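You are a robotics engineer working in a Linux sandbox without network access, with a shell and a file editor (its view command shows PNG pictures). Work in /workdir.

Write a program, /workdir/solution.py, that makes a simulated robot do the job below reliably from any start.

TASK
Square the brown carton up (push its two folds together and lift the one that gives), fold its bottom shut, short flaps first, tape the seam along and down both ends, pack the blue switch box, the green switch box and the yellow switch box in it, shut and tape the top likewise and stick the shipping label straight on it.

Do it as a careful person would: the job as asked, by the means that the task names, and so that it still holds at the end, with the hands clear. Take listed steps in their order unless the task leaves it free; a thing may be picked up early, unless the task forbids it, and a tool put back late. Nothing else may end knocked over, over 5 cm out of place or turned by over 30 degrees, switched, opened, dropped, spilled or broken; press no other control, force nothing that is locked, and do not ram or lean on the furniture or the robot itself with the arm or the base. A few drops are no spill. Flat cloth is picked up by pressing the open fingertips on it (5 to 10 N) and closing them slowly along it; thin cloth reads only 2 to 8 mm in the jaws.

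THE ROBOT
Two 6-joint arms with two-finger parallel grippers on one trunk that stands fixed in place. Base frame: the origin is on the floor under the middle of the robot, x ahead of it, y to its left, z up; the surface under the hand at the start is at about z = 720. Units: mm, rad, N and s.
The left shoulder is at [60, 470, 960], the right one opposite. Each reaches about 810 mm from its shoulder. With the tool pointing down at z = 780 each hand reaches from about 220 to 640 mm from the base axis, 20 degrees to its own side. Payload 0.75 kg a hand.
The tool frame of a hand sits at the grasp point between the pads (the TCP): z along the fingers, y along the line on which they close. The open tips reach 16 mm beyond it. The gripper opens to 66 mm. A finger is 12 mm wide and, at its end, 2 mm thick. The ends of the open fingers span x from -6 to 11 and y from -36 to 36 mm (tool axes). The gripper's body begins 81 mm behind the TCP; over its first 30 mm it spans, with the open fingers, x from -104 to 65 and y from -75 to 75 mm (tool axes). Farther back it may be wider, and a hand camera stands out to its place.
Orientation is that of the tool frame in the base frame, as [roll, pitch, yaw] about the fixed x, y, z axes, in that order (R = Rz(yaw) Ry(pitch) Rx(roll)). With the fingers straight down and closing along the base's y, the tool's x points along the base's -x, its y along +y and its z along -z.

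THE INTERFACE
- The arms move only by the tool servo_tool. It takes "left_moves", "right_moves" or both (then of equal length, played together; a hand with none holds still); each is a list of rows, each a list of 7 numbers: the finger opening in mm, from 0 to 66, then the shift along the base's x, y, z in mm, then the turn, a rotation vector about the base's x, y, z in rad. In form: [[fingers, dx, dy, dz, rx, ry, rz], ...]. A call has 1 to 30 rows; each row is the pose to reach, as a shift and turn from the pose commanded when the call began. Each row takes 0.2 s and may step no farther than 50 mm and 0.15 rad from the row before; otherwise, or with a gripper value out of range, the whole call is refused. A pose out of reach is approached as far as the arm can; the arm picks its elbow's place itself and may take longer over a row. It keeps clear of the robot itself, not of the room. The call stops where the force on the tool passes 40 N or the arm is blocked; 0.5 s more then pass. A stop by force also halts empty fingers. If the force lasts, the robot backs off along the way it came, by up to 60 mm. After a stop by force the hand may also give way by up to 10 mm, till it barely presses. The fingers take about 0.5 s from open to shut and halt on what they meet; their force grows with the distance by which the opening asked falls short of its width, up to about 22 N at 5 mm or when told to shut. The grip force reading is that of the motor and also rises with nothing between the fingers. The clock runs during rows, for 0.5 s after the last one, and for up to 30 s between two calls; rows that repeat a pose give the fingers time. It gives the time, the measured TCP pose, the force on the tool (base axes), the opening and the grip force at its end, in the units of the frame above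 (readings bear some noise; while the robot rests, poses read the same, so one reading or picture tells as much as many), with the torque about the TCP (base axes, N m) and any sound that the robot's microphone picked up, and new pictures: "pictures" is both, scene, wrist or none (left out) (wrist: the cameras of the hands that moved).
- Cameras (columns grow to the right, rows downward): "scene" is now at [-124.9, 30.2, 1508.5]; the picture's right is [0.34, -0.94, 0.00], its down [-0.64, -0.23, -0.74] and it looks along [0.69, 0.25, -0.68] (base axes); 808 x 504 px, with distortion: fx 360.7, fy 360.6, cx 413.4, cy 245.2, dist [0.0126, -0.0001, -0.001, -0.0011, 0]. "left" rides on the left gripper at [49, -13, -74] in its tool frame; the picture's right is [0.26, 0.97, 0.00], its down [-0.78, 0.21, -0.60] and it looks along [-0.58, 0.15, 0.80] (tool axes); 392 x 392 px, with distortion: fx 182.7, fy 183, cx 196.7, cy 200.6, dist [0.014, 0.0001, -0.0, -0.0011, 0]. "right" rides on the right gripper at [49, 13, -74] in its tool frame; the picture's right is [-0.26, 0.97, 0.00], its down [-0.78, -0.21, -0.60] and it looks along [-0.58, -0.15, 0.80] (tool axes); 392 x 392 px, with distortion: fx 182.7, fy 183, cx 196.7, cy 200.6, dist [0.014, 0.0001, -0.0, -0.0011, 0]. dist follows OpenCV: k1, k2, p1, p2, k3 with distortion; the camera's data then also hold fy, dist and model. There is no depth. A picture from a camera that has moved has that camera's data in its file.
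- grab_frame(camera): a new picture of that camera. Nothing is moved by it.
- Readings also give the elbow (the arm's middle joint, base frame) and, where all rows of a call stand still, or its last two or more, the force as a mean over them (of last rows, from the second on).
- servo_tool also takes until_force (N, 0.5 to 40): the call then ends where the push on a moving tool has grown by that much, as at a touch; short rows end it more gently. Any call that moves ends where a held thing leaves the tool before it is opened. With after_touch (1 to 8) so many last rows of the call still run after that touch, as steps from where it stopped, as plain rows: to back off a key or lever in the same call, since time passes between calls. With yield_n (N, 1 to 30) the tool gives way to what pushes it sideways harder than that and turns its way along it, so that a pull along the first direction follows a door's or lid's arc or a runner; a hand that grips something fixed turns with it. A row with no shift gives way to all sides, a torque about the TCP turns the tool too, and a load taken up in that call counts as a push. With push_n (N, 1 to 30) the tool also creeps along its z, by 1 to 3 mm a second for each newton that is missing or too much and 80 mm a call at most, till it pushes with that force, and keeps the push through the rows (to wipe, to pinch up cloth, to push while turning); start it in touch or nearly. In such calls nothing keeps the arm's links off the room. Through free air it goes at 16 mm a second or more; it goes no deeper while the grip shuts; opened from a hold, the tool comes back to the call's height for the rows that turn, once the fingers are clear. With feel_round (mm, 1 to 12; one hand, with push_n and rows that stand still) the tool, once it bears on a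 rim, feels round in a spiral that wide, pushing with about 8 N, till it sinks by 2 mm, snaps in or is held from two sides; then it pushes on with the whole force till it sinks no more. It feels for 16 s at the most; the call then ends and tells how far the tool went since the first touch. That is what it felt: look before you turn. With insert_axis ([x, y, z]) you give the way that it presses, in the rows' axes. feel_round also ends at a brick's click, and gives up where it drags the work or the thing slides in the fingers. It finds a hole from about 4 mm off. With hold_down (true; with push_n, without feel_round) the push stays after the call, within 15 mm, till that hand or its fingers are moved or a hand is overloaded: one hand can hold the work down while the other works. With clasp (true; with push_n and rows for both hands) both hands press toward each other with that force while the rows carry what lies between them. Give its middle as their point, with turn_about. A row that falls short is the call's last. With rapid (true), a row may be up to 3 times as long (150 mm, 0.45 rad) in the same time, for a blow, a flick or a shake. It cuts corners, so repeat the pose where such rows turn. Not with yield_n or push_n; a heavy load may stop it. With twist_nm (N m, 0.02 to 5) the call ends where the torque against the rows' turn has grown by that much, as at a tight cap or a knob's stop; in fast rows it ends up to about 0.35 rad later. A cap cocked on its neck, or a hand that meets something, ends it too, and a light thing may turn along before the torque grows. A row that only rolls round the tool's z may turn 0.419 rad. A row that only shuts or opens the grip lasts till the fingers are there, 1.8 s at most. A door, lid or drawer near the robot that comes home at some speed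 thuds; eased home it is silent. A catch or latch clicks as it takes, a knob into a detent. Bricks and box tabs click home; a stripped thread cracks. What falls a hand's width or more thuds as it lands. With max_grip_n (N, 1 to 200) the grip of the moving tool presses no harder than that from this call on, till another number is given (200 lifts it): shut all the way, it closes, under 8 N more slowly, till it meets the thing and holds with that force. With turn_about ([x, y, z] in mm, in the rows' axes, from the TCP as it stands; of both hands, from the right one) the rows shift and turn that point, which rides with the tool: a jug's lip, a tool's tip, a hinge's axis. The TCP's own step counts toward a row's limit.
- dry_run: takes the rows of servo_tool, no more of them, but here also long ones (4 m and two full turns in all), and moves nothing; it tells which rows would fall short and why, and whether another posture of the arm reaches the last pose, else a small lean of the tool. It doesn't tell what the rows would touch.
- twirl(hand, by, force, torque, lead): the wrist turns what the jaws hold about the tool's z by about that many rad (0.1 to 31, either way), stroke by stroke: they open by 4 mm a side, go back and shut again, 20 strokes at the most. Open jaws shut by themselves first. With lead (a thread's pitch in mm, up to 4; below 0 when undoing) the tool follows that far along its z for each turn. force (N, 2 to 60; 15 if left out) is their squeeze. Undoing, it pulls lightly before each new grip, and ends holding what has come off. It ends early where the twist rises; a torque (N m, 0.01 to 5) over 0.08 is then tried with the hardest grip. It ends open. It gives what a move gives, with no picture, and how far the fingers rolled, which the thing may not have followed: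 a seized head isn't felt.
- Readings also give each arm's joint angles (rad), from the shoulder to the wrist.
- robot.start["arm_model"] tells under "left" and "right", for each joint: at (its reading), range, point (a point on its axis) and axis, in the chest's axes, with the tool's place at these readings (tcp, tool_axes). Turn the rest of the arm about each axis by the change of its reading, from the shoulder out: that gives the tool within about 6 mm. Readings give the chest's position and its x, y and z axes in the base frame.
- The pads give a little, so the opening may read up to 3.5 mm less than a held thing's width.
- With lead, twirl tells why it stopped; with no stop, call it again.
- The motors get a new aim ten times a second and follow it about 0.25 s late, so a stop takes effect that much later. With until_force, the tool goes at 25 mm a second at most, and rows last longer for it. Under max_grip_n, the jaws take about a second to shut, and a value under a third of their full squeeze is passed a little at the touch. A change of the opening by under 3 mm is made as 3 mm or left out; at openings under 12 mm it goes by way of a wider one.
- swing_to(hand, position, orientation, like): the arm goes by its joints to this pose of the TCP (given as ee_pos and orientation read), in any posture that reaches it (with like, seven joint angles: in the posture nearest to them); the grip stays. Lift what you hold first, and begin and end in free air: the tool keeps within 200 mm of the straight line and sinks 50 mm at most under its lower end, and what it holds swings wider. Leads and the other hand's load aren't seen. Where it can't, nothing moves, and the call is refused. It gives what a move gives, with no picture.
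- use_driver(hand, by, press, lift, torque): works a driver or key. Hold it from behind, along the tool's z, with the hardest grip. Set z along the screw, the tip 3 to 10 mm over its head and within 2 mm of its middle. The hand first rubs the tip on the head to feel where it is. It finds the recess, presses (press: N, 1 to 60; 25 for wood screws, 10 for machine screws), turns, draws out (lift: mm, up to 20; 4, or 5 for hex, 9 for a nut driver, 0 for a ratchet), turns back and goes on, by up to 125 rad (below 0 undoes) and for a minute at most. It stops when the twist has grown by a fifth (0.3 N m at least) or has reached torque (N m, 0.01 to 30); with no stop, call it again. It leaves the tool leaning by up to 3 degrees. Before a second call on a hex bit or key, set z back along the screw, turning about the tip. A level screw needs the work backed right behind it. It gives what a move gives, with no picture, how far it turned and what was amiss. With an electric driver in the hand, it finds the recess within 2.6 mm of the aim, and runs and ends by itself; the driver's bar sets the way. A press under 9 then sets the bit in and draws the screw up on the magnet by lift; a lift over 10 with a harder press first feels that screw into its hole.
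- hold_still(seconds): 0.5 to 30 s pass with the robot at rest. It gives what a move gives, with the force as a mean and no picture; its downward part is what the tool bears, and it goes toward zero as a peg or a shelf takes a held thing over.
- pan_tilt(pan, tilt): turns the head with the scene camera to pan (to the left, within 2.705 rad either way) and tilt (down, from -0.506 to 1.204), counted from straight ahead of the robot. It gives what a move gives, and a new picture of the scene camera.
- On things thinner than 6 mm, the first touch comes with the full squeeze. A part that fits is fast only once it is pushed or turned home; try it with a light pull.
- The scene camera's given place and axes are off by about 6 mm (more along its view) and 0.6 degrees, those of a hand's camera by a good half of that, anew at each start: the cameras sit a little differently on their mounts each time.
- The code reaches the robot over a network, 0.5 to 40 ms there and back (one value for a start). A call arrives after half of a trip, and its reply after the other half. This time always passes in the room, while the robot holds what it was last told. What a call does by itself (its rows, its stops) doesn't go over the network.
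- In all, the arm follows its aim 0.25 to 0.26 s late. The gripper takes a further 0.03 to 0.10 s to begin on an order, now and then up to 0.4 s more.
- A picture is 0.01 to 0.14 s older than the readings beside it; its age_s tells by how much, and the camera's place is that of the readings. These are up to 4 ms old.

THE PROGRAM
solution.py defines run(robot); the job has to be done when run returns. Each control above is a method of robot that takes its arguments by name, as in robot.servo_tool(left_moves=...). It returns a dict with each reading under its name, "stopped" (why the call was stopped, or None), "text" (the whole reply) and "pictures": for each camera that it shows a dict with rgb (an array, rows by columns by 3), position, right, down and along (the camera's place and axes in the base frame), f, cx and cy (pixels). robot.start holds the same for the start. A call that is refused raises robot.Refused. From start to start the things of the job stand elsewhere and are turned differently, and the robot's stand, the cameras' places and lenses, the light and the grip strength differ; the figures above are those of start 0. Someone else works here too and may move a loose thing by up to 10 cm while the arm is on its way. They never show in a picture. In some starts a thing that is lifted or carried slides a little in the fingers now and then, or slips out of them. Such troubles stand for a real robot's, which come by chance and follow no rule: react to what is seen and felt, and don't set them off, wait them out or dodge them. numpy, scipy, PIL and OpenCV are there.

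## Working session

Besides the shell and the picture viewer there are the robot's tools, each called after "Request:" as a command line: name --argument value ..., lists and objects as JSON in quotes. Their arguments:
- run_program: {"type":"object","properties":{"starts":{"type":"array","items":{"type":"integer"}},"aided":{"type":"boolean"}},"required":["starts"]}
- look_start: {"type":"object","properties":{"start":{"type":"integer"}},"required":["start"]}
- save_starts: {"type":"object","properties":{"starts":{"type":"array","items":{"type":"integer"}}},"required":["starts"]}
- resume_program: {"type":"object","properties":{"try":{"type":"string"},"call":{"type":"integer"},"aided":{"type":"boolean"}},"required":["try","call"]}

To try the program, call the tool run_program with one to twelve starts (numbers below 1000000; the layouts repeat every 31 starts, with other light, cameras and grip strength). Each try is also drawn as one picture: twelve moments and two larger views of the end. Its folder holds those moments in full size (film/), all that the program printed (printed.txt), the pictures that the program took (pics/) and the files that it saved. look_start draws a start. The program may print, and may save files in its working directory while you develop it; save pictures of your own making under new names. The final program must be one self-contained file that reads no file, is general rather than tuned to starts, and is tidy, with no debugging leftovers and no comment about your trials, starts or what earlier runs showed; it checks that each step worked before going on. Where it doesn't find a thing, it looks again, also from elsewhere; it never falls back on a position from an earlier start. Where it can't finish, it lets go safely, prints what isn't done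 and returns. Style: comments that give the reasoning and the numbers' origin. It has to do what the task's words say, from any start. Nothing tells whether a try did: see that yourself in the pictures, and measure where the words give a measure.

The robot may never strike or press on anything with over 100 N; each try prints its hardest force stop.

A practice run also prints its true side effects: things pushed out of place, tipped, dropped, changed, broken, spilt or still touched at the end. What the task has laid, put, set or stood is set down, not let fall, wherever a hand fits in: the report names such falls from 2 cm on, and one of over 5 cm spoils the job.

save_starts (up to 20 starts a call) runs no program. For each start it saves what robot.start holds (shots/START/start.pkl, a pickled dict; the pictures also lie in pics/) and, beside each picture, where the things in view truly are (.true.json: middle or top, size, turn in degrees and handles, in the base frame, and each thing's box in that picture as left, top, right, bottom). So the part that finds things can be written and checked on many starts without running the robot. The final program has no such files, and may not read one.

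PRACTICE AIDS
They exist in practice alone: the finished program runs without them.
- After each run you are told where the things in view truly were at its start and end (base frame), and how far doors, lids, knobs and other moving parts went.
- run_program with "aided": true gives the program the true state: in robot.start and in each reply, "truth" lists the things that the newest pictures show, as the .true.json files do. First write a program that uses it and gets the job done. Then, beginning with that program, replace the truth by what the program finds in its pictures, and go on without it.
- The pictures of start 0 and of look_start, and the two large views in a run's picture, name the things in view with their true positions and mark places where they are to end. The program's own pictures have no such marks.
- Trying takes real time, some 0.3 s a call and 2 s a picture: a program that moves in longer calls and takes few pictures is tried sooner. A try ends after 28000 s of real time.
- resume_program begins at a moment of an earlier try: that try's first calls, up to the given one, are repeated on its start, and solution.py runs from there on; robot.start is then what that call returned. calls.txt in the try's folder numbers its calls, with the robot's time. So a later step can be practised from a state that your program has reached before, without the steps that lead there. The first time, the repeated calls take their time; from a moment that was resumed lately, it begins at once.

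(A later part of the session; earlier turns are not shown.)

```bash
cd /workdir; cat src/k_tape.py; cat src/l_turn.py
```

```text
# ----------------------------------------------------------------------------------------------
# Taping.  The tape sticks where the roller presses on the seam, and parts when the gun is drawn off.
# ----------------------------------------------------------------------------------------------
# The hand in the gun's frame: the pads flat on the handle, near the roll so that the weight turns it least.
GUN_GRIP = (vec(-75, -26.3, 32), aim(0, 90, 180))
GUN_MASS, GUN_CENTRE = 0.42, vec(-31, -17, 28)     # from the motors' torques with the gun in hand
GUN_BALLS = np.array([(-168, -27, 27, 24), (-125, -27, 27, 24), (68, -45, 28, 40), (100, -55, 28, 33),
                      *[(*(28 * level(k * np.pi / 3) + 28 * Z), 37) for k in range(6)]], float)
# What the hand's camera goes by: the core and the handle's ends; its middle is mirrored in the fingers.
GUN_MARKS = (GUN[1], block("red", (20, 19, 26), (-177, -26.3, 30)), block("red", (16, 19, 26), (-69, -26.3, 30)))
# Lifted flat in a weak grip, the gun droops by up to 55 degrees, so its nose needs this lift to clear the bench.
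NOSE, STEEP, CLEAR = vec(110, -60, 0), 55 * DEG, 200.0
# The roller's way: place along the carton, height over the creases, the gun's lean, and newtons
# toward the left and downward.  Tape sticks from 3 N on.  The lean follows the pressing, since a
# twist of 0.8 N m pries a weak grip open.  The soft arm would hang on a corner, so the roller goes
# right past each one before it presses the next face.
END, TOP, TAIL, PRESS = LENGTH / 2 + CARD + ROLLER_RADIUS, CARD / 2 + ROLLER_RADIUS, 42.0, 5.5
COMING = ((END + 45, -10, 54), (END + 35, -TAIL, 72), (END + 8, -TAIL, 72))
UP_THE_END = ((END, -TAIL, 72, 3, 0), (END, -TAIL, 72, PRESS, 0), (END, -25, 72, PRESS, -1), (END, -2, 72, PRESS, -1),
              (END, TOP + 2, 45, 1.5, 0), (END - 22, TOP + 3, 8, 0, 0), (END - 27, TOP, -5, 1, 6), (0, TOP, -9, 1.5, 6))
DOWN_THE_END = ((-70, TOP, -12, 1.5, 6), (18 - END, TOP, -22, 1.5, 6), (-END - 4, 9, -50, 0, 0), (-END - 4, -5, -74, 0, 0),
                (-END, -7, -74, -3, 0), (-END, -7, -74, -PRESS, 0), (-END, -22, -76, -PRESS, 1), (-END, -TAIL - 4, -76, -PRESS, 1))
LEAVING = ((-END - 25, -TAIL, -76), (-END - 50, 80, -50))
LOWEST_GRIP = 900.0                # the hand hangs 60 mm below this, over the robot's own table


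def held_gun(slide=0.0, sink=0.0, droop=0.0, twist=0.0):
    """The gun's pose in the tool's frame.  It can slide between the pads and droop about their
    lower end, and the fingers give to a twist."""
    R = rot_y(-droop) @ rot_z(twist)
    return compose((vec(slide, 0, sink) + 10 * (Z - R @ Z), R), invert(GUN_GRIP))


def hold_gun(arm, *moves):
    p, R = held_gun(*moves)
    arm.point, arm.load = p + R @ ROLLER, (GUN_MASS, p + R @ GUN_CENTRE)
    arm.held = np.vstack([moved(GUN_BALLS, held_gun(droop=droop)) for droop in (0, STEEP / 2, STEEP)])


def gun_in_hand(job, guesses=((0, 0), (0, 0.3), (0, 0.6), (0, 0.9), (18, 0), (36, 0))):
    """How the gun has moved in the right hand, as that hand's camera sees it: held_gun's
    arguments.  The guesses are of its slide and droop."""
    arm, camera = job.right, job.rig.look("right")

    def scene(x):
        return [(camera, part.posed(compose(arm.pose, held_gun(*x)))) for part in GUN_MARKS]

    fits = [Fit(scene, (slide, 0, droop, 0), (8, 4, 0.15, 0.07), (40, 28, 20, 15, 15), spacing=3) for slide, droop in guesses]
    moves = max(fits, key=lambda fit: (np.abs(fit.misses) < 2.5).sum()).x
    say('      gun',moves/(1,1,DEG,DEG),max(int((np.abs(f.misses) < 2.5).sum()) for f in fits))
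    hold_gun(arm, *moves)
    return moves


def gun_grasp(arm, place, grip):
    """The hand's pose on a gun that lies there, turned a little if the wrist would be at its end."""
    grasp = compose(on_bench(place), grip)
    for turn in (0, 3, -3, 6, -6, 9, -9):
        pose = (grasp[0], rot_z(turn * DEG) @ grasp[1])
        if arm.plan([raised(pose, CLEAR), pose])[1] > 0.03:
            return pose
    raise Failed("the tape gun's place is out of reach")


def take_gun(job):
    """Lift the tape gun; False if it has gone."""
    arm = job.right
    place = job.places["gun"] = job.places["gun"] if "gun" in job.places else job.search("gun", arm)
    grasp = gun_grasp(arm, place, GUN_GRIP)
    job.begin({arm: [(*raised(grasp, 120), 50.0), grasp]})
    for height, speed, doubt in ((50, 150, 6), (0, 60, 2)):
        cameras = [job.rig.look(name) for name in ("right", "scene")[:1 + bool(height)]]
        place = Fit(lambda x: [(camera, part.posed(on_bench(x))) for camera in cameras for part in GUN],
                    place, (doubt, doubt, doubt / 80), (16, 10, 6, 4, 3), spacing=5).x
        say('   gun place',place/(1,1,DEG),[round(filled(cameras[0], part.posed(on_bench(place))),2) for part in GUN[:2]])
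        if min(filled(cameras[0], part.posed(on_bench(place))) for part in GUN[:2]) < 0.6:
            break
        grasp = gun_grasp(arm, place, GUN_GRIP)
        job.move({arm: [raised(grasp, height)]}, speed)
    else:
        if arm.pose[0][2] < arm.target[0][2] + 7:      # else a finger stands on something
            job.rig.grip(arm, 0, rest=2)
    if not 15 < arm.width < 27:
        job.let_go(arm, 50.0)
        job.move({arm: [raised(grasp, 120)]})
        job.note("gun", find_gun(job.rig.look("right")))
        return False
    if job.gun_home is None:
        job.gun_home = place
    del job.places["gun"]
    hold_gun(arm)
    job.back_off(arm, CLEAR, 80)
    return True


def straighten_gun(job):
    """Undo a droop: with the gun's nose on the bench the hand tips over till it is square to the gun
    again.  So steep, the weight has too little lever to turn it, and it is kept so from then on."""
    arm, paths = job.right, []
    for x, y in ((490, -540), (490, -620), (540, -520), (450, -580)):
        R = rot_z(heading(shoulder("right") - vec(x, y, 0)))
        spot = vec(x, y, BENCH + (rot_y(STEEP) @ (GUN_GRIP[0] - NOSE))[2])
        paths.append([(spot + up * Z, R @ rot_y(tip) @ GUN_GRIP[1])
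                      for up, tip in ((35, 0), (0, 0), (0, STEEP), (20, STEEP + 0.17), (80, STEEP + 0.3))])
    path = job.best(arm, paths, "bench")
    job.begin({arm: path})
    job.move({arm: path[1:]}, 110)


def put_gun_back(job):
    """Over its place, the gun is laid down about its nose, however far it droops."""
    arm = job.right
    slide, sink, droop, twist = gun_in_hand(job)
    down = gun_grasp(arm, job.gun_home, invert(held_gun(slide, sink, 0, twist) if droop < 0.3 else held_gun()))
    job.begin({arm: [raised(down, CLEAR + max(slide, 0)), down]})
    nose, droop = compose(on_bench(job.gun_home), (NOSE, np.eye(3)))[0], gun_in_hand(job)[2] + slide / 100
    axis = level(job.gun_home[2] + SQUARE)
    arc = [(nose + from_rotvec(axis * angle) @ (down[0] - nose), down[1]) for angle in np.linspace(np.clip(droop, 0.1, 1.2), 0.08, 5)]
    job.move({arm: [raised(arc[0], 12)] + arc}, 90)
    job.move({arm: [down]}, 30, rest=1)
    job.let_go(arm, 50.0)
    job.places["gun"] = job.gun_home
    job.back_off(arm, -100 * arm.target[1][:, 2])
    job.note("gun", find_gun(job.rig.look("right")))


def gun_returned(job):
    """One step toward having the gun where it was found; True once it is seen there."""
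    if job.right.load or ("gun" not in job.places or not gun_at_home(job)) and take_gun(job):
        put_gun_back(job)
    return "gun" in job.places and gun_at_home(job)


def gun_at_home(job):
    off = job.places["gun"] - job.gun_home
    say('   gun home',off[:2],wrap(off[2])/DEG)
    return norm(off[:2]) < 25 and abs(wrap(off[2])) < 15 * DEG


def rolling(carton, held, x, height, lean, *_):
    """The hand whose gun has its roller there."""
    roller, reach = carton.at(x, 0, height)[2], (ROLLER - GUN_GRIP[0])[:2]
    least = heading(reach) - np.arccos(np.clip((LOWEST_GRIP - roller) / norm(reach), -1, 1))
    most = heading(ROLLER) + np.arccos(np.clip((BENCH + 60 - roller) / norm(ROLLER[:2]), -1, 1))     # the roll over the bench
    lean = np.clip(lean * DEG, least, most)
    front = -Z * np.cos(lean) - X * np.sin(lean)
    R = np.column_stack([front, np.cross(-Y, front), -Y])
    return compose(compose(carton.pose, (vec(x, 0, LONG_CREASE + height) - R @ ROLLER, R)), invert(held))


def steadying(carton, skew, height=0.0):
    """The left hand, shut, on the back flap beside the tape's way; skewed out of the gun's way."""
    return hand_at(carton.at(-88, 60, CARD / 2 + height), aim(carton.place[2] / DEG - skew, 25), 0.0, TIP_LOWEST)


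def hold_down(job):
    """Press the left hand on the flaps again, unless it is still there."""
    path = [holding(job.carton, -95, 0, 50), holding(job.carton, -68, 0, 6), holding(job.carton, -68, 0)]
    if norm(job.left.target[0] - path[-1][0]) > 15:
        job.begin({job.left: path})
        job.move({job.left: path[1:2]}, 120)
        job.move({job.left: path[2:]}, 30, push={job.left: -HOLD * Z}, rest=1)


def ready_gun(job):
    """Bring the gun before the carton; how it sits in the fingers, or None if it had to be laid down."""
    for attempt in range(4):
        moves = slide, _, droop, _ = gun_in_hand(job)
        if abs(droop) > 9 * DEG:
            straighten_gun(job)
        elif abs(slide) > 12:
            break
        elif attempt:
            return moves
        job.begin({job.right: [rolling(job.carton, held_gun(), *stage) for stage in COMING + UP_THE_END + DOWN_THE_END + LEAVING]})
    put_gun_back(job)


def run_tape(job, harder):
    """One pass of the gun, with the left hand holding the flaps before and after.  The tape is
    heard to rip off its roll every 20 or 40 mm and to snap where the roller loses the carton, so
    this tells whether it went on in one piece."""
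    left, right, sounds = job.left, job.right, job.rig.sounds
    moves = ready_gun(job)
    if moves is None:
        return False
    carton, fit = refit([job.rig.look()], job.carton)
    say('   refit',carton.place/(1,1,DEG),fit.share)
    if fit.share < 0.3:                    # it has been pushed away, or its flaps have come up
        put_gun_back(job)
        job.withdraw(left)
        shut_flaps(job)
        return False
    job.carton = carton
    held, (middle, R) = held_gun(*moves), carton.pose
    job.move({right: [rolling(carton, held, *stage) for stage in COMING]}, 80)

    def roll(stages):
        nonlocal held
        heard, off = len(sounds), 0.0
        for x, height, lean, leftward, downward in stages:
            push = R @ vec(-leftward, 0, -downward) * harder     # the left hand pushes back, or the light carton would slide
            job.move({right: [rolling(carton, held, x + off, height, lean)], left: [left.target]}, 50,
                     push={right: push, left: -0.6 * push * (1, 1, 0) - HOLD * Z})
            if abs(leftward) > 2:      # the fingers give, and the wall is where the roller meets it
                held = held_gun(*gun_in_hand(job, [moves[::2]]))
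                off = np.clip((compose(right.pose, (right.point, np.eye(3)))[0] - middle) @ R[:, 0] - x, -12, 12)
            p,Q=right.pose; say('      ',(x,height,lean),(p+Q@right.point-carton.at(0,0,0))@R,right.force@R,sounds[heard:])
        return sounds[heard:].count("rip") >= 4 and "snap" not in sounds[heard:]

    if not roll(UP_THE_END):
        job.move({right: [raised(right.target, 110)], left: [left.target]}, 100, push={left: -HOLD * Z})
        return False
    held = held_gun(*gun_in_hand(job, [moves[::2]]))
    skew = next((skew for skew in (36, 33, 30, 27) if left.plan([left.target, steadying(carton, skew)])[1] > 0.02), 24)
    job.move({left: [holding(carton, -68, 0, 15), steadying(carton, skew, 25), steadying(carton, skew, 6)]}, 100)
    job.move({left: [steadying(carton, skew)]}, 30, push={left: -HOLD * Z}, rest=1)
    whole = roll(DOWN_THE_END)
    job.move({right: [rolling(carton, held, *stage) for stage in LEAVING], left: [left.target] * 2}, 100, push={left: -HOLD * Z})
    job.back_off(left, 40)
    return whole


def tape_contrast(camera, carton, line):
    """By how much, at the least, the seam's line is more orange or, with its gloss, whiter and brighter
    than the card beside it at these places and heights.  Tape makes that 0.25 or more, bare card under 0.08."""
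    points = np.array([[carton.at(x, y, height) for y in (-12, -7, 7, 12, -50, -42, 42, 50)] for x, height in line])
    orange, bright = (np.median(v[:, :4], 1) - np.median(v[:, 4:], 1)
                      for v in (camera.at("hue", points).sum(-1), np.log(camera.at("light", points) + 8)))
    contrast = np.abs(orange) + 2 * np.maximum(bright, 0)
    say('   tape',camera.name,np.round(100*contrast).astype(int))
    return contrast.min()


def taped(job):
    """Does the head see tape all along the seam, and each hand down its end of the carton?"""
    job.park()
    carton = job.find_carton()
    contrasts = [tape_contrast(job.rig.look(), carton, [(x, CARD / 2) for x in range(-100, 101, 20)])]
    for arm in job.rig.arms:
        s = -SIDE[arm.side]
        job.begin({arm: job.best(arm, [
            [hand_at(carton.at(s * (LENGTH / 2 + out), -4 * s * skew, 130), aim(carton.place[2] / DEG + 90 + 90 * s - skew, dip), OPEN, CAMERA_AT)]
            for out, dip in ((160, 60), (120, 70)) for skew in (0, 12, -12, 25, -25)])})
        contrasts.append(tape_contrast(job.rig.look(arm.side), carton, [(s * (LENGTH / 2 + CARD), -down) for down in (8, 16, 24, 32)]))
        job.park(arm)
    return min(contrasts) > 0.14
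# ----------------------------------------------------------------------------------------------
# Turning the carton over.  It is clasped by its end walls and laid on its back, then stood up again.
# ----------------------------------------------------------------------------------------------
LYING = vec(430, -200, -90 * DEG)          # turned from WORK, so that the right wrist bends less
LAID_DOWN = Carton("upright", LYING).changed(stance="lying")
CLASP = 7.0        # N: the carton weighs 1 N, and a fingertip sinks into its card from about 10 N


def clasping(arm, frame, roll, dip, gap=0.0):
    """A shut hand on its end wall, nearly square to it, since only the fingers' very ends have
    friction.  The spot is one from which the carton would hang back down, so it ends on its back
    whether it turns with the fingertips or swings between them."""
    s = SIDE[arm.side]
    return (*compose(frame, hand_at(vec(-s * (LENGTH / 2 + CARD + gap), -56, -12), rot_x(roll * DEG) @ aim(90 - 90 * s, dip))), 0.0)


def move_carton(job, goal):
    """Clasp the standing carton, and lay it on its back or else slide it, to be as the goal is."""
    carton, tilt = job.carton, SQUARE * (goal.stance == "lying")
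    start, frames, lift = carton.pose, [], 18 * np.sin(tilt)       # of the back flap's edge, its lowest, over the bench
    for k in np.linspace(0, 1, 7):
        height = lift + carton.foot * np.cos(k * tilt) + (WIDTH / 2 + CARD) * np.sin(k * tilt)
        frames.append(compose(on_bench(carton.place + k * (goal.place - carton.place), height), (np.zeros(3), rot_x(-k * tilt))))
    down = raised(frames[-1], -lift)
    paths = {arm: job.best(arm, [
        [raised(clasping(arm, start, roll, dip, 40), 30), clasping(arm, start, roll, dip, 14),
         *(clasping(arm, frame, roll, dip) for frame in (start, *frames, down)),
         clasping(arm, down, roll, dip, 14), raised(clasping(arm, down, roll, dip, 45), 40)]
        for dip in dips for roll in (45, 30, 60, 15, 75)], "carton") for arm, dips in ((job.left, (8, 0, 15)), (job.right, (15, 8, 20)))}
    job.begin(paths)
    if not job.carton_stayed():
        return

    def go(first, last, newtons, speed, **options):
        job.move({arm: path[first:last] for arm, path in paths.items()}, speed, **options,
                 push={arm: SIDE[arm.side] * newtons * start[1][:, 0] for arm in paths})

    go(1, 2, 0, 100)
    for newtons in (2, CLASP):
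        go(2, 3, newtons, 30, rest=1)
    go(3, 6, CLASP, 70)
    go(6, -3, CLASP, 70)
    go(-3, -2, CLASP, 30, rest=1)
    go(-3, -2, 2, 30)
    go(-2, None, 0, 80)
    job.carton = goal


def carton_at_work(job):
    """Look at the standing carton.  True if it is where the hands reach all of it; else it is slid there."""
    job.look_round()
    held, job.carton = job.carton, job.carton.sprung()
    carton = job.find_carton(held) if held.flaps[:4].min() > 80 * DEG else job.find_carton()       # tape may hold shut flaps
    if norm(carton.place[:2] - WORK[:2]) < 35 and abs(carton.place[2] - WORK[2]) < 10 * DEG:
        return True
    move_carton(job, carton.changed(place=WORK))
    return False
```

```bash
cd /workdir; cat src/i_square.py; cat src/o_room.py
```

```text
# ----------------------------------------------------------------------------------------------
# Squaring the carton up, and standing it on its top flaps.
# ----------------------------------------------------------------------------------------------
# With the camera underneath, these edges of the fingertips lead and hang lowest; tool frame.
TIP_LEADING, TIP_LOWEST = vec(-3, 0, 16), vec(8.5, 0, 16)
# The push has a lever of only 3 mm on the flat carton, and loses it unless the leading edges bite
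# each fold between its two layers.  The left hand's does so when it rests on the bench.  The right
# hand's has 2 mm to spare either way, and tries these heights over the layers' parting in turn.
BITES = (-0.8, -2.0, 0.4, -0.8, -3.0, 1.4)
# The creases spring back by two fifths, so the carton is pushed to their stop at 135.  For that its left
# fold is lifted, or the left wall would lean on the hand.  Each stage: corner angle, tilt of the
# front wall, its shift toward the right, dips of the left and the right hand, and the push in N.
FLAT, AJAR = (2, 0, 0, 73, 73), (10, 0, 0, 73, 73)
PARTING = ((*FLAT, 10), (*AJAR, 10), (*AJAR, 16), (*AJAR, 22))
OPENING = ((25, 0, 0, 73, 78, 11), (45, 0, 0, 70, 86, 7), (65, 0, 25, 64, 90, 5), (82, 0, 55, 52, 90, 4),
           (100, 15, 65, 46, 90, 4), (120, 35, 70, 45, 84, 4), (135, 50, 70, 45, 76, 4))
EASING = ((115, 26, 70, 44, 84, 2), (100, 8, 70, 43, 88, 2), (92, 0, 70, 43, 88, 2))
CORNERS = [angle * DEG for angle in (2, 25, 50, 70, 90)]       # to try in looking how far it has opened


def fold_hands(job, place, corner, tilt, shift, left_dip, right_dip, gap=0.0, bite=0.0):
    """Open hands at the two folds of a carton that lay flat at this place; angles in degrees."""
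    along = level(place[2])
    pivot = on_bench(place, CARD)[0] + along * ((LENGTH - WIDTH) / 2 + shift)     # the front wall's right end
    left = pivot - LENGTH * (along * np.cos(tilt * DEG) - Z * np.sin(tilt * DEG))
    right = pivot + WIDTH * (along * np.cos((corner - tilt) * DEG) + Z * np.sin((corner - tilt) * DEG))
    p, R = hand_at(left - along * (gap + 2), aim(place[2] / DEG, left_dip), local=TIP_LEADING)
    p[2] = left[2] - (1.5 if corner > 50 or gap else 3) - (R @ TIP_LOWEST)[2]
    return {job.left: (p, R, OPEN),
            job.right: hand_at(right + along * gap + bite * Z, aim(place[2] / DEG + 180, right_dip), OPEN, TIP_LEADING)}


def stage_at(corner):
    """The stage, without its push, at which the hands meet a carton that is open so far."""
    return (corner, 0, 0, *(np.interp(corner, [0] + [s[0] for s in OPENING], [73] + [s[n] for s in OPENING]) for n in (3, 4)))


def fold_stages(job, place, corner=FLAT[0]):
    """All the poses of squaring up, from above the folds on."""
    beside = fold_hands(job, place, *stage_at(corner), gap=10)
    return [{arm: raised(pose, 70) for arm, pose in beside.items()}, beside] \
        + [fold_hands(job, place, *stage[:5]) for stage in OPENING + EASING if stage[0] > corner]


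def square_up(job, bite):
    """True if the carton now stands open.  An earlier try may have left it part of the way."""
    left, right, corner = job.left, job.right, max(job.carton.corner / DEG, FLAT[0])
    along = level(job.carton.place[2])
    place = job.carton.place + WIDTH / 2 * (1 - np.cos(corner * DEG)) * along
    job.begin(together(*fold_stages(job, place, corner)))
    if not job.carton_stayed():
        return False
    left.point = right.point = TIP_LEADING
    for gap, speed in ((10, 80), (3, 30)):
        job.move(together(fold_hands(job, place, *stage_at(corner), gap, bite)), speed)

    def squeeze(*stage):
        """False if the hands ran on, as they do once a fold has slipped by, or fell short.  From
        half open on the push is too light to tell."""
        hands, newtons = fold_hands(job, place, *stage[:5], bite=bite), stage[5]
        way = unit(hands[right][0] - hands[left][0])
        job.move(together(hands), 60, rest=int(stage[0] < 30), push={left: newtons * way - 2.5 * Z * (stage[0] < 50), right: -newtons * way})
        ran_on = sum(SIDE[arm.side] * (arm.pose[0] - arm.target[0]) @ way for arm in hands)
        say('   squeeze',round(stage[0]),stage[5],round(ran_on,1),*[round((a.pose[0]+a.pose[1]@TIP_LEADING)[2]-BENCH,1) for a in hands])
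        return -12 < ran_on < 5 + 0.7 * newtons or stage[0] > 50

    squeeze(*stage_at(corner), 3)
    # The right fold is the one that gives: lifted a little, the folded walls part under the push.
    held = all(squeeze(*stage) for stage in PARTING * bool(corner < 8) + tuple(s for s in OPENING if s[0] > corner))
    if held:
        job.rig.call("hold_still", seconds=15)     # card creeps while it is held
        for stage in EASING:
            squeeze(*stage)
        job.carton = Carton("lying", place + along * (EASING[-1][2] - WIDTH / 2 * (1 - np.cos(80 * DEG))), 80 * DEG)
    elif sum(SIDE[arm.side] * (arm.pose[0] - arm.target[0]) @ along for arm in (left, right)) < 0:
        squeeze(*stage_at(corner), 5)              # it has not parted, and is laid down again
    job.move({left: [raised(left.target, by) for by in (5 * Z - 10 * along, 70 * Z - 25 * along)],
              right: [raised(right.target, by) for by in (4 * Z + (50 if held else 10) * along, 60 * Z + 80 * along)]}, 80)
    left.point = right.point = TIP
    job.park()
    job.find_carton(corners=CORNERS, within=80.0, turn=16)
    return job.carton.corner > 60 * DEG


def hoist_hand(carton, edge, turn, bend, lift, roll):
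    """The hand that pinches the back wall's free flap, bent outward by `bend`, with the carton
    turned so far from lying to standing (both in degrees) about the front top flap's edge, and
    that edge so high over the given place."""
    p, R = on_bench(edge, lift)
    R = R @ rot_x(SQUARE - turn * DEG)
    crease = p + R @ vec(0, WIDTH * np.sin(carton.corner) + 1.5 * CARD, LONG_CREASE + carton.foot)
    R = R @ rot_x(-bend * DEG)
    return hand_at(crease + R[:, 2] * 48, R @ aim(90, 90, roll), 0.0)


def stand_up(job, stance):
    arm, carton = job.right, job.carton
    goal = vec(*WORK[:2], carton.place[2] + wrap(WORK[2] - carton.place[2], np.pi))
    here = carton.place + carton.foot * level(carton.place[2] + SQUARE)
    there = goal - (WIDTH / 2 * np.sin(carton.corner) + CARD) * level(goal[2] + SQUARE)
    # Dragged sideways the carton would fold up again, so it is carried, and then turned about its
    # edge, which does not slide.  The flap is bent at first to keep the hand off the robot's
    # table, and later so that its spring turns the hanging carton ahead of that arc.
    stages = ((here, 0, 35, 0), (here, 16, 19, 0), (here, 32, 3, 25), (there, 52, 30, 15),
              (there, 70, 15, 3), (there, 90, 0, 0))
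    outward, paths = carton.pose[1][:, 2], []
    for roll in (-90, 90):
        hoist = [hoist_hand(carton, *stage, roll) for stage in stages]
        # The lower finger goes in under the level flap, and lifts it as the fingers shut.
        paths.append([(*raised(hoist[0], out * outward - down * Z)[:2], opening)
                      for out, down, opening in ((100, 22, OPEN), (0, 22, OPEN), (0, 10, 25))] + hoist)
    path = max(paths, key=lambda poses: arm.plan(poses)[1])
    job.begin({arm: path})
    if not job.carton_stayed():
        return
    job.move({arm: path[1:2]}, 80)
    job.move({arm: path[2:4]}, 25, rest=2)
    say('   pinch',arm.width)
    if arm.width < 0.3:
        raise Jammed("the fingers missed the flap")
    job.move({arm: path[4:]}, 90)
    say('   pinch',arm.width)
    job.carton = carton.changed(stance=stance, place=goal)
    job.rig.grip(arm, 30, rest=1)
    job.back_off(arm, 70)
# ----------------------------------------------------------------------------------------------
# Making room.  The flat carton lies hemmed in, or askew, or too far off for the left hand, so it
# is slid to where both hands can get at its folds, and boxes in the way are set aside.
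# ----------------------------------------------------------------------------------------------
HANDY = vec(390, -160, -87 * DEG)          # where both arms are stiffest along the carton
NEAREST = 348                              # x of its middle; nearer, it would overhang the bench too far
SLIDING = 6.0                              # N on each hand
BENCH_FRICTION = 0.4


def footprint(length, width):
    """Points that fill a rectangle just over the bench, as balls of no size."""
    return np.array([(u, v, 20, 0) for u in np.linspace(-length / 2, length / 2, 13) for v in np.linspace(-width / 2, width / 2, 9)])


FLAT_PRINT = footprint(LENGTH + WIDTH, 2 * (LONG_CREASE + FLAP))
OPEN_PRINT = footprint(LENGTH + 30, 2 * (LONG_CREASE + FLAP))


def apart(a, b):
    """How far a corner of the flat carton moves from one place to the other, roughly."""
    return norm((b - a) * (1, 1, 230))


def between(*places, step=25.0):
    return np.vstack([np.linspace(a, b, 2 + int(apart(a, b) / step)) for a, b in zip(places, places[1:])])


def plan_room(job):
    """The places through which to slide the carton (none, if it lies well); the boxes that have to go,
    each with whether it blocks that slide; and balls that fill all the room that is needed."""
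    start = job.carton.place
    things = {name: bulk_of(name, place) for name, place in job.places.items()}
    hands = np.vstack([hand_balls(pose[:2], OPEN) for stage in fold_stages(job, np.zeros(3))[1:] for pose in stage.values()]) - (0, 0, BENCH, 0)
    hands = hands[hands[:, 2] - hands[:, 3] < 95]
    at_start = {name: clearance(placed(FLAT_PRINT, start), shape) for name, shape in things.items()}

    def needed(goal):
        return np.vstack([placed(hands, goal), placed(OPEN_PRINT, *between(goal, WORK, step=80)[:-1])])

    def cost(goal, way):
        """1 for a slide, 3 for each box to be moved, and more for each thing that is passed closely."""
        total = bool(way) + apart(goal, HANDY) / 250 + sum(map(apart, [start] + way, way)) / 500
        swept = placed(FLAT_PRINT, *between(start, *way)) if way else placed(FLAT_PRINT, goal)
        for name, shape in things.items():
            room = clearance(needed(goal) if name in BOXES else placed(hands, goal), shape) + (0 if way else 6)
            room = min(room, clearance(swept, shape) + max(12 - at_start[name], 0))
            squeeze_ = max(14 - room, 0) / 5 if room > 6 else 30 - room
            total += min(squeeze_, 3) if name in BOXES else squeeze_
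        return total

    def in_reach(goal):                    # the rising flaps must also miss the robot's table
        return clearance(placed(footprint(340, 262), goal), FURNITURE) > 4 and \
            all(job.merit(arm, path, FURNITURE) > AMPLE for arm, path in together(*fold_stages(job, goal)).items())

    handy = abs(start[2] - HANDY[2]) < 22 * DEG and in_reach(start)
    best = (cost(start, []) if handy else np.inf, start, [])
    goals = [vec(x, y, angle * DEG) for x in range(NEAREST, 470, 12) for y in range(-280, -80, 12) for angle in range(-105, -69, 5)]
    for least, goal in sorted(((cost(goal, []) + 1 + apart(start, goal) / 500, goal) for goal in goals), key=lambda g: g[0]):
        if least >= best[0]:
            break
        if apart(start, goal) > 8 and in_reach(goal):
            turning = [vec(*spot[:2] + shift, angle) for spot in (start, goal) for shift in ((0, 0), (40, 0), (-40, 0), (0, 40), (0, -40))
                       for angle in (start[2], goal[2])]
            ways = [[goal]] + [[a, b, goal] for a, b in zip(turning[::2], turning[1::2])
                               if abs(goal[2] - start[2]) > 15 * DEG and a[0] >= min(start[0], NEAREST)]
            best = min(best, *((cost(goal, way), goal, way) for way in ways), key=lambda b: b[0])
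    total, goal, way = best
    say('   room',round(total,1),start/(1,1,DEG),[w/(1,1,DEG) for w in way])
    if total > 20:
        raise Failed("there is no room to square the carton up")
    swept = placed(FLAT_PRINT, *between(start, *way)) if way else placed(FLAT_PRINT, goal)
    boxes = {name: clearance(swept, things[name]) <= min(6, at_start[name] - 6) for name in BOXES if name in things}
    boxes = {name: on_way for name, on_way in boxes.items() if on_way or clearance(needed(goal), things[name]) <= 6 * bool(way)}
    return way, boxes, np.vstack([swept, needed(goal), placed(OPEN_PRINT, WORK, LYING)])


def pressing_on(arm, spot, dip, skew, place, height=0.0):
    """A shut hand on this spot of the flat carton, skewed so far from pointing away from its shoulder."""
    p, R = on_bench(place, np.interp(spot[0], (-190, -30), (7.7, 13.4)) + height)      # its folded walls gape a little
    point = p + R @ vec(*spot, 0)
    return hand_at(point, aim(heading(point - shoulder(arm.side)) / DEG + skew, dip), 0.0, TIP_LOWEST)


def pressing_ways(job, arm, places):
    """Spots by which this hand can take the carton along, each with its worth and the hand's path."""
    obstacles, ways = job.things("carton", "bench"), []
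    for spot in [vec(u, v) for u in (-170, -135, -85, 0, 85, 135, 170) for v in (0, -60, 60, -110, 110)]:
        for dip, skew in ((80, 0), (72, 0), (72, 30), (72, -30), (65, 0), (65, 30), (65, -30), (60, 0)):
            path = [pressing_on(arm, spot, dip, skew, *stage) for stage in ((places[0], 70), (places[0], 12), *zip(places), (places[-1], 60))]
            # Nearer to the robot than 280 the carton may overhang the bench.
            if all(pose[0][0] > 280 and joint_room(inverse(arm.side, *pose[:2])) > 0.08 for pose in path) and job.merit(arm, path, obstacles) > 5:
                ways.append((spot, 3 * dip - 0.3 * abs(spot[1]), path))     # steep fingers grip best, and walls are firmer than flaps
                break
    return ways


def sliding_paths(job, places):
    """For each hand, a way onto the carton, along with it and off it; None if there is none."""
    lefts = pressing_ways(job, job.left, places)
    pairs = [(min(norm(a - b), 260) + worth_a + worth_b, left, right)       # only hands far apart can turn it
             for b, worth_b, right in (pressing_ways(job, job.right, places) if lefts else ()) for a, worth_a, left in lefts if norm(a - b) > 150]
    for _, left, right in sorted(pairs, key=lambda pair: -pair[0]):
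        if all(gap_between(arm_balls(job.left, inverse("left", *a[:2]), 0), arm_balls(job.right, inverse("right", *b[:2]), 0)) > 15
               for a, b in zip(left, right)):
            return {job.left: left, job.right: right}
    return None


def slide(job, way):
    """Slide the flat carton through these places, or as far as one setting of the hands allows."""
    places = between(job.carton.place, *way, step=45)
    paths = next(filter(None, (sliding_paths(job, places[:count]) for count in range(len(places), 1, -1))), None)
    if paths is None:                      # too far off for one hand: the other draws it nearer, unturned
        places = between(places[0], vec(*way[-1][:2], places[0][2]), step=45)
        ways = [(worth - norm(spot), arm, path) for arm in job.rig.arms for spot, worth, path in pressing_ways(job, arm, places)]
        if not ways:
            raise Failed("the flat carton is out of the hands' reach")
        paths = dict([max(ways, key=lambda w: w[0])[1:]])
    count = min(map(len, paths.values())) - 3
    say('   slide',count,'of',len(places),*[(np.round(p[2][0]),round(np.arcsin(-p[2][1][2,2])/DEG)) for p in paths.values()])
    job.begin(paths)
    if not job.carton_stayed():
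        return
    down = {arm: -SLIDING * Z for arm in paths}
    job.move({arm: path[1:2] for arm, path in paths.items()}, 100)
    job.move({arm: path[2:3] for arm, path in paths.items()}, 30, push=down, rest=1)
    # Each millimetre by which the card is not where it was thought would change the push by 3 N.
    paths = {arm: [raised(pose, arm.pose[0][2] - arm.target[0][2]) for pose in path] for arm, path in paths.items()}
    for n in range(3, count + 2):
        steps = {arm: path[n][0] - path[n - 1][0] for arm, path in paths.items()}
        job.move({arm: path[n:n + 1] for arm, path in paths.items()}, 60,
                 push={arm: down[arm] + BENCH_FRICTION * SLIDING * step / max(norm(step), 5) for arm, step in steps.items()})
    job.move({arm: [arm.target] for arm in paths}, push=down, rest=1)
    job.move({arm: path[-1:] for arm, path in paths.items()}, 80)
    job.carton = Carton("lying", places[count - 1], FOLDED)


def room_made(job):
    """One step toward room for squaring up; True once there is that room."""
    way, boxes, reserved = plan_room(job)
    if not any(shift_box(job, colour, reserved) for colour in boxes):
        if any(boxes.values()) or (boxes and not way):
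            raise Failed("there is no room for the boxes")
        if way:
            slide(job, way)
    return not (boxes or way)
```

```bash
cd /workdir; cat src/d_things.py; cat src/e_find.py; cat dev/full.py; cat seg.sh brief.sh
```

```text
# ----------------------------------------------------------------------------------------------
# The things of the job, with the sizes measured on them.  A place is (x, y, heading).
# ----------------------------------------------------------------------------------------------
LENGTH, WIDTH, FLAP, CARD = 220.0, 160.0, 80.0, 3.5    # the carton's inside, its flaps, its card
LONG_CREASE, SHORT_CREASE = 51.0, 47.0     # from half height; the long flaps close over the short
FOLDED, SQUARE = 2 * DEG, 90 * DEG         # the angle at a fold; a shut flap has turned by SQUARE too
FRONT, LEFT, BACK, RIGHT = range(4)
BOX = vec(115, 52, 46)
BOXES = ("blue", "green", "yellow")        # in the task's order
LABEL, FEEDER_TOP = vec(114, 76, 0.3), BENCH + 75


def on_bench(place, height=0.0):
    """The pose of a place at this height over the bench."""
    return vec(place[0], place[1], BENCH + height), rot_z(place[2])


class Carton:
    """The carton as last seen.  Its frame lies in its middle: x toward the right (short) wall, y
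    toward the back (long) wall, z toward the flaps to be shut next.  It is "lying" on its front
    wall, "inverted" on its open top flaps, or "upright" on its shut bottom.  Flap angles count
    inward from in line with the wall: the upper four, then the lower four."""

    def __init__(self, stance, place, corner=SQUARE, upper=(0, 0, 0, 0)):
        self.stance, self.place, self.corner = stance, np.array(place, float), corner
        self.flaps = np.r_[upper, [SQUARE * (stance == "upright")] * 4].astype(float)

    def changed(self, **values):
        other = Carton(self.stance, self.place)
        other.__dict__.update(self.__dict__, **values)
        return other

    def with_upper(self, *angles):
        return self.changed(flaps=np.r_[angles, self.flaps[4:]])

    def sprung(self):
        """Let go, folded flaps spring back by about half, unless a long one keeps the short ones down."""
        front, left, back, right = self.flaps[:4]
        short = SQUARE if front > 30 * DEG else 62 * DEG
        front, back = (angle / 2 if angle > 50 * DEG else angle for angle in (front, back))
        return self.with_upper(front, min(left, short), back, min(right, short))

    @property
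    def foot(self):
        """From its middle down to what it stands on, or will stand on."""
        return LONG_CREASE + (CARD / 2 if self.flaps[4] > SQUARE / 2 else FLAP)

    @property
    def pose(self):
        if self.stance == "lying":
            p, R = on_bench(self.place, CARD + WIDTH / 2 * np.sin(self.corner))
            return p, R @ rot_x(SQUARE)
        return on_bench(self.place, self.foot)

    def walls(self):
        """For each wall: its middle, direction, inward normal, half length and crease height."""
        slant, normal = level(self.corner), level(self.corner - SQUARE)
        return [(middle - inward * CARD / 2, along, inward, half, crease) for middle, along, inward, half, crease in (
            (-WIDTH / 2 * slant, X, Y, LENGTH / 2, LONG_CREASE), (-LENGTH / 2 * X, slant, normal, WIDTH / 2, SHORT_CREASE),
            (WIDTH / 2 * slant, X, -Y, LENGTH / 2, LONG_CREASE), (LENGTH / 2 * X, slant, -normal, WIDTH / 2, SHORT_CREASE))]

    def shape(self, pose=None):
        """The four walls, then the eight flaps, which 6 mm slots keep apart."""
        walls = self.walls()
        centres = [middle for middle, *_ in walls]
        axes = [np.column_stack([along * half, Z * crease, inward * CARD / 2]) for _, along, inward, half, crease in walls]
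        for n, angle in enumerate(self.flaps):
            (middle, along, inward, half, crease), end = walls[n % 4], Z * (1 if n < 4 else -1)
            out, face = end * np.cos(angle) + inward * np.sin(angle), inward * np.cos(angle) - end * np.sin(angle)
            centres.append(middle + end * crease + out * FLAP / 2)
            axes.append(np.column_stack([along * (half - 3), out * FLAP / 2, face * CARD / 2]))
        return Shape("carton", centres, axes).posed(pose or self.pose)

    def at(self, x, y, height):
        """A point of the standing carton; the height counts from the upper long creases."""
        p, R = self.pose
        return p + R @ vec(x, y, LONG_CREASE + height)

    def on_flap(self, wall, degrees, radius, along=0.0, off=0.0):
        """A point so far off the outer face of an upper flap at this angle, and that face's normal."""
        (p, R), (middle, direction, inward, _, crease) = self.pose, self.walls()[wall]
        out = Z * np.cos(degrees * DEG) + inward * np.sin(degrees * DEG)
        face = Z * np.sin(degrees * DEG) - inward * np.cos(degrees * DEG)
        return p + R @ (middle + direction * along + Z * crease + out * radius + face * (CARD / 2 + off)), R @ face


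def box_shape(colour, place, lift=0.0):
    """A box as far as its colour reaches in the pictures."""
    return block(colour, BOX - (3, 1.4, 0.3)).posed(on_bench(place, BOX[2] / 2 + lift))


def drum(colour, radius, height, centre, sides=16):
    """An upright cylinder, as blocks that make up a polygon."""
    half = np.diag([radius * 0.99, radius * np.tan(np.pi / sides), height / 2])
    return Shape(colour, [centre] * (sides // 2), [rot_z(2 * np.pi * k / sides) @ half for k in range(sides // 2)])


# Tape gun frame: origin on the roll's axis, in the plane of the side that it lies on; x from the
# handle toward the roller, z along the roll's axis.
GUN = (block("red", (126, 19, 26), (-124, -26.3, 30)), drum("red", 36.2, 0.5, (0, 0, 55)), drum("roll", 53, 49, (0, 0, 28.5)))
GUN_BULK = joined(block("gun", (130, 24, 44), (-122, -27, 24)), drum("gun", 53, 58, (0, 0, 29), 8), block("gun", (90, 52, 58), (75, -48, 29)))
ROLLER, ROLLER_RADIUS = vec(106, -59, 28), 12.0

# The label's frame: its middle, x toward the feeder's back.  The feeder stands 26 mm behind it.
LABEL_SHAPE = block("white", LABEL, (0, 0, FEEDER_TOP - BENCH))
FEEDER_BULK = block("feeder", (122, 122, 75), (26, 0, 37.5))

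# The robot's own table, and the nearest that the wall and the backward-leaning instruction board stand.
FURNITURE = joined(block("room", (800, 1600, 400), (-195, 0, 635)), block("room", (200, 3000, 1200), (1000, 0, 1000)),
                   block("room", (100, 760, 340), (50, 0, 170)).posed((vec(660, -170, BENCH), rot_y(30 * DEG))))
BENCH_TOP = block("room", (1800, 3000, 200), (500, 0, BENCH - 100))
# ----------------------------------------------------------------------------------------------
# Finding things anywhere on the bench: templates are slid over a view from straight above.
# ----------------------------------------------------------------------------------------------
AREA = ((120.0, 820.0), (-860.0, 560.0))       # x and y of all the bench that a hand can reach


def from_above(camera, name, height, cell):
    xs, ys = (np.arange(*span, cell) for span in AREA)
    return camera.at(name, np.stack([*np.meshgrid(xs, ys, indexing="ij"), np.full((len(xs), len(ys)), height)], -1))


def search(layers, template, radius, cell, angles):
    """Best (x, y, heading) and score.  template(u, v) gives a weight for each layer."""
    half = int(radius / cell)
    dx, dy = np.meshgrid(*[np.arange(-half, half + 1) * cell] * 2, indexing="ij")
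    best = (-np.inf, None)
    for angle in angles:
        c, s = np.cos(angle), np.sin(angle)
        total = sum(cv2.filter2D(layer, -1, weights.astype(np.float32), borderType=cv2.BORDER_CONSTANT)
                    for layer, weights in zip(layers, template(c * dx + s * dy, c * dy - s * dx)))
        i, j = np.unravel_index(np.argmax(total), total.shape)
        if total[i, j] > best[0]:
            best = (float(total[i, j]), vec(AREA[0][0] + i * cell, AREA[1][0] + j * cell, angle))
    return best[1], best[0]


def rectangle(u, v, length, width):
    return ((np.abs(u) < length / 2) & (np.abs(v) < width / 2)).astype(float)


def mean_of(mask):
    return mask / max(mask.sum(), 1)


def flat_shape(place):
    return Carton("lying", place, FOLDED).shape()


def find_flat_carton(camera):
    """The place of the folded carton, or None."""
    cell, length, width = 5.0, LENGTH + WIDTH, 2 * (LONG_CREASE + FLAP)

    def template(u, v):
        inside = rectangle(u, v, length, width)
        return [(2 * inside - rectangle(u, v, length + 40, width + 40)) / inside.sum()]

    middle, score = search([from_above(camera, "votes", BENCH + 10, cell)], template, 265, cell, np.arange(0, 180, 3) * DEG)
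    if score < 0.5:
        return None
    fits = []
    for angle in (middle[2], middle[2] - np.pi):
        place = Fit(lambda x: [(camera, flat_shape(x))], vec(*middle[:2], angle), (10, 10, 0.05), (8, 5, 3)).x
        # The dark slots between the flaps lie 30 mm off the middle, and tell one end from the other.
        p, R = on_bench(place, 12)
        ys = np.r_[-125:-55:4, 55:125:4]
        light = camera.at("light", p + np.array([[(x, y, 0) for y in ys] for x in np.arange(-46.0, -13)]) @ R.T).mean(1)
        fits.append((light.min() / np.median(light), place))
    return min(fits, key=lambda f: f[0])[1]


def find_box(camera, colour, lift=0.0):
    """The place of a switch box so high over the bench, or None: a coloured top with a pale label."""
    cell, top = 3.0, BENCH + lift + BOX[2]
    coloured = from_above(camera, colour, top, cell)
    light = from_above(camera, "light", top, cell)
    pale = (np.linalg.norm(from_above(camera, "hue", top, cell) - 0.05, axis=-1) < 0.3) & (light > 90)

    def template(u, v):
        face, label = rectangle(u, v, BOX[0], BOX[1]), rectangle(u, v, 80, 40)
        ends = face * (np.abs(u) > 42)
        round_ = rectangle(u, v, BOX[0] + 40, BOX[1] + 40) - rectangle(u, v, BOX[0] + 8, BOX[1] + 8)
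        return [mean_of(ends) + 0.4 * mean_of(face - label - ends > 0) - 0.6 * mean_of(label) - 0.8 * mean_of(round_),
                0.3 * mean_of(label) - 0.3 * mean_of(ends)]

    place, score = search([coloured, pale.astype(np.float32)], template, 95, cell, np.arange(0, 180, 6) * DEG)
    if score < 0.45:
        return None
    return Fit(lambda x: [(camera, box_shape(colour, x, lift))], place, (6, 6, 0.08), (4, 3, 3), spacing=5).x


def find_gun(camera):
    """The place of the tape gun on the bench, or None: a red core, and a red handle lower down."""
    cell = 4.0

    def template(u, v):
        radius, handle = np.hypot(u, v), rectangle(u + 125, v + 27, 110, 20)
        return [0.5 * mean_of(radius < 34) - 0.3 * mean_of((radius > 44) & (radius < 60)),
                0.5 * mean_of(handle) - 0.3 * mean_of(rectangle(u + 125, v + 27, 110, 70) - handle)]

    layers = [from_above(camera, "red", BENCH + height, cell) for height in (53, 34)]
    place, score = search(layers, template, 200, cell, np.arange(0, 360, 6) * DEG)
    if score < 0.45:
        return None
    return Fit(lambda x: [(camera, part.posed(on_bench(x))) for part in GUN], place, (6, 6, 0.06), (5, 4, 3), spacing=5).x


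def find_label(camera):
    """The place of the label on its black feeder, or None.  The feeder hands it toward the robot."""
    cell = 3.0
    light, white = (from_above(camera, name, FEEDER_TOP, cell) for name in ("light", "white"))
    black = np.clip(3 - 4.5 * light / np.median(light), 0, 1)

    def template(u, v):
        label = rectangle(u, v, *LABEL[:2])
        feeder = rectangle(u - 15, v, 140, 114) * (1 - rectangle(u, v, *LABEL[:2] + 8))
        return [0.5 * mean_of(label), mean_of(feeder) - 0.7 * mean_of(label)]

    place, score = search([white, black], template, 110, cell, np.arange(-80, 81, 5) * DEG)
    if score < 0.8:
        return None
    return Fit(lambda x: [(camera, LABEL_SHAPE.posed(on_bench(x)))], place, (5, 5, 0.06), (3, 3, 2), spacing=4).x


def find_thing(camera, name):
    return find_gun(camera) if name == "gun" else find_label(camera) if name == "label" else find_box(camera, name)


def filled(camera, shape):
    """The share of the outline that has the shape's colour just inside, where the black robot does not hide it."""
    _, _, pixels, normals = shape.outline(camera, 4)
    inside = pixels[:, None] - normals[:, None] * vec(2, 4, 6)[:, None]
    inside = inside[(camera.sample("light", inside) > 55).all(1)] if len(pixels) else ()
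    return float((camera.sample(shape.colour, inside) > 0.35).any(1).mean()) if len(inside) > 8 else 0.0


def bulk_of(name, place):
    return box_shape(name, place) if name in BOXES else (GUN_BULK if name == "gun" else FEEDER_BULK).posed(on_bench(place))


# ----------------------------------------------------------------------------------------------
# Finding the opened carton again near where it should be.
# ----------------------------------------------------------------------------------------------
# How far the upper flaps may be off.  The front one shows only against the carton itself, so it is left out.
UPPER_FLAPS = np.r_[0, [0.1] * 3, [0] * 4]


def agreement(camera, shape, shifts=np.zeros((1, 3))):
    """For each shift of the shape, from -1 to 1: is it brown inside its outline, and not outside?"""
    blocks, places, pixels, normals = shape.outline(camera, 12)
    if len(pixels) < 10:
        return np.full(len(shifts), -1.0)
    edge = camera.project(shape.points(blocks, places) + shifts[:, None])
    return sum(camera.sample("votes", edge - way * normals) - camera.sample("votes", edge + way * normals)
               for way in (3, 9)).mean(1) / 4


def refit(cameras, carton, corner=0.0, flaps=0.0, place=(10, 10, 0.08), reaches=(9, 6, 4, 3)):
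    """The carton fitted to pictures, and the fit; the arguments tell how far its numbers may be off."""
    def state(x):
        return carton.changed(place=x[:3], corner=x[3], flaps=x[4:])

    start = np.r_[carton.place, carton.corner, carton.flaps]
    spread = np.r_[place, corner, np.broadcast_to(flaps, 8)]
    free = np.eye(len(start))[spread > 0]

    def scene(x):
        shape = state(start + x @ free).shape()
        return [(camera, shape) for camera in cameras]

    fit = Fit(scene, np.zeros(len(free)), spread[spread > 0], reaches, spacing=6)
    return state(start + fit.x @ free), fit


def find_carton(camera, carton, corners=None, within=40.0, turn=8):
    """The carton, looked for within so many mm and degrees of where it was, or None.  `corners`
    are the corner angles to try, if that angle is unknown."""
    flaps = UPPER_FLAPS * (carton.flaps < 80 * DEG) * (carton.corner > 60 * DEG)
    steps = np.arange(-within, within + 1, 13.0)
    shifts = np.array([(x, y, 0) for x in steps for y in steps])
    guesses = []
    for corner in corners or [carton.corner]:
        for angle in np.arange(-turn, turn + 1, 8) * DEG:
            guess = carton.changed(place=carton.place + angle * Z, corner=corner)
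            scores = agreement(camera, guess.shape(), shifts)
            guesses.append((scores.max(), guess.changed(place=guess.place + shifts[scores.argmax()])))
    best = [guess for _, guess in sorted(guesses, key=lambda g: -g[0])[:4]]
    found, fit = max((refit([camera], guess, 0.2 * bool(corners), flaps) for guess in best), key=lambda f: f[1].share)
    found.share = fit.share
    return found if fit.share > 0.6 else None
SPY=()
LAST=99
def main(rig,job):
    global STEPS
    STEPS=STEPS[:LAST+1]
    work(job,rig.first); rig.look(); rig.T('label','blue','green','yellow','gun')
#!/bin/bash
# seg.sh RUN FROM TO : the log between two calls
awk -v a=$2 -v b=$3 '{ if (match($0,/^ *(T#|#|!)[0-9]+/)) { s=substr($0,RSTART,RLENGTH); gsub(/[^0-9]/,"",s); n=s+0 } if (n>=a && n<=b) print }' /workdir/runs/$1*/log.txt | grep -Ev "${X:-tight|^ *!.*rip}" | sed "s/array//g;s/  */ /g;s/'rip',* */r/g" | cut -c1-${W:-150}
#!/bin/bash
# brief.sh RUN : the gist of each log
for d in /workdir/runs/$1*; do echo "--- $(basename $d)"; grep -E "${G:-STEP|TROUBLE|GAVE|  room |  shift|tape [slr]|inside [a-z]|  label \[|calls|line [0-9]|Error|heard.*(thud|crack)|  stopped|left the|blocked|force on}" $d/log.txt | sed 's/array//g;s/  */ /g;s/== STEP \([0-9]\).* call /S\1@/;s/^ room \([0-9.]*\).*\[\]$/ room ok/;s/^ room .*/ r/;s/\([0-9]\)\.[0-9]\b/\1/g' | cut -c1-${W:-90} | tr '\n' '|' | cut -c1-${C:-1500}; echo; done
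```

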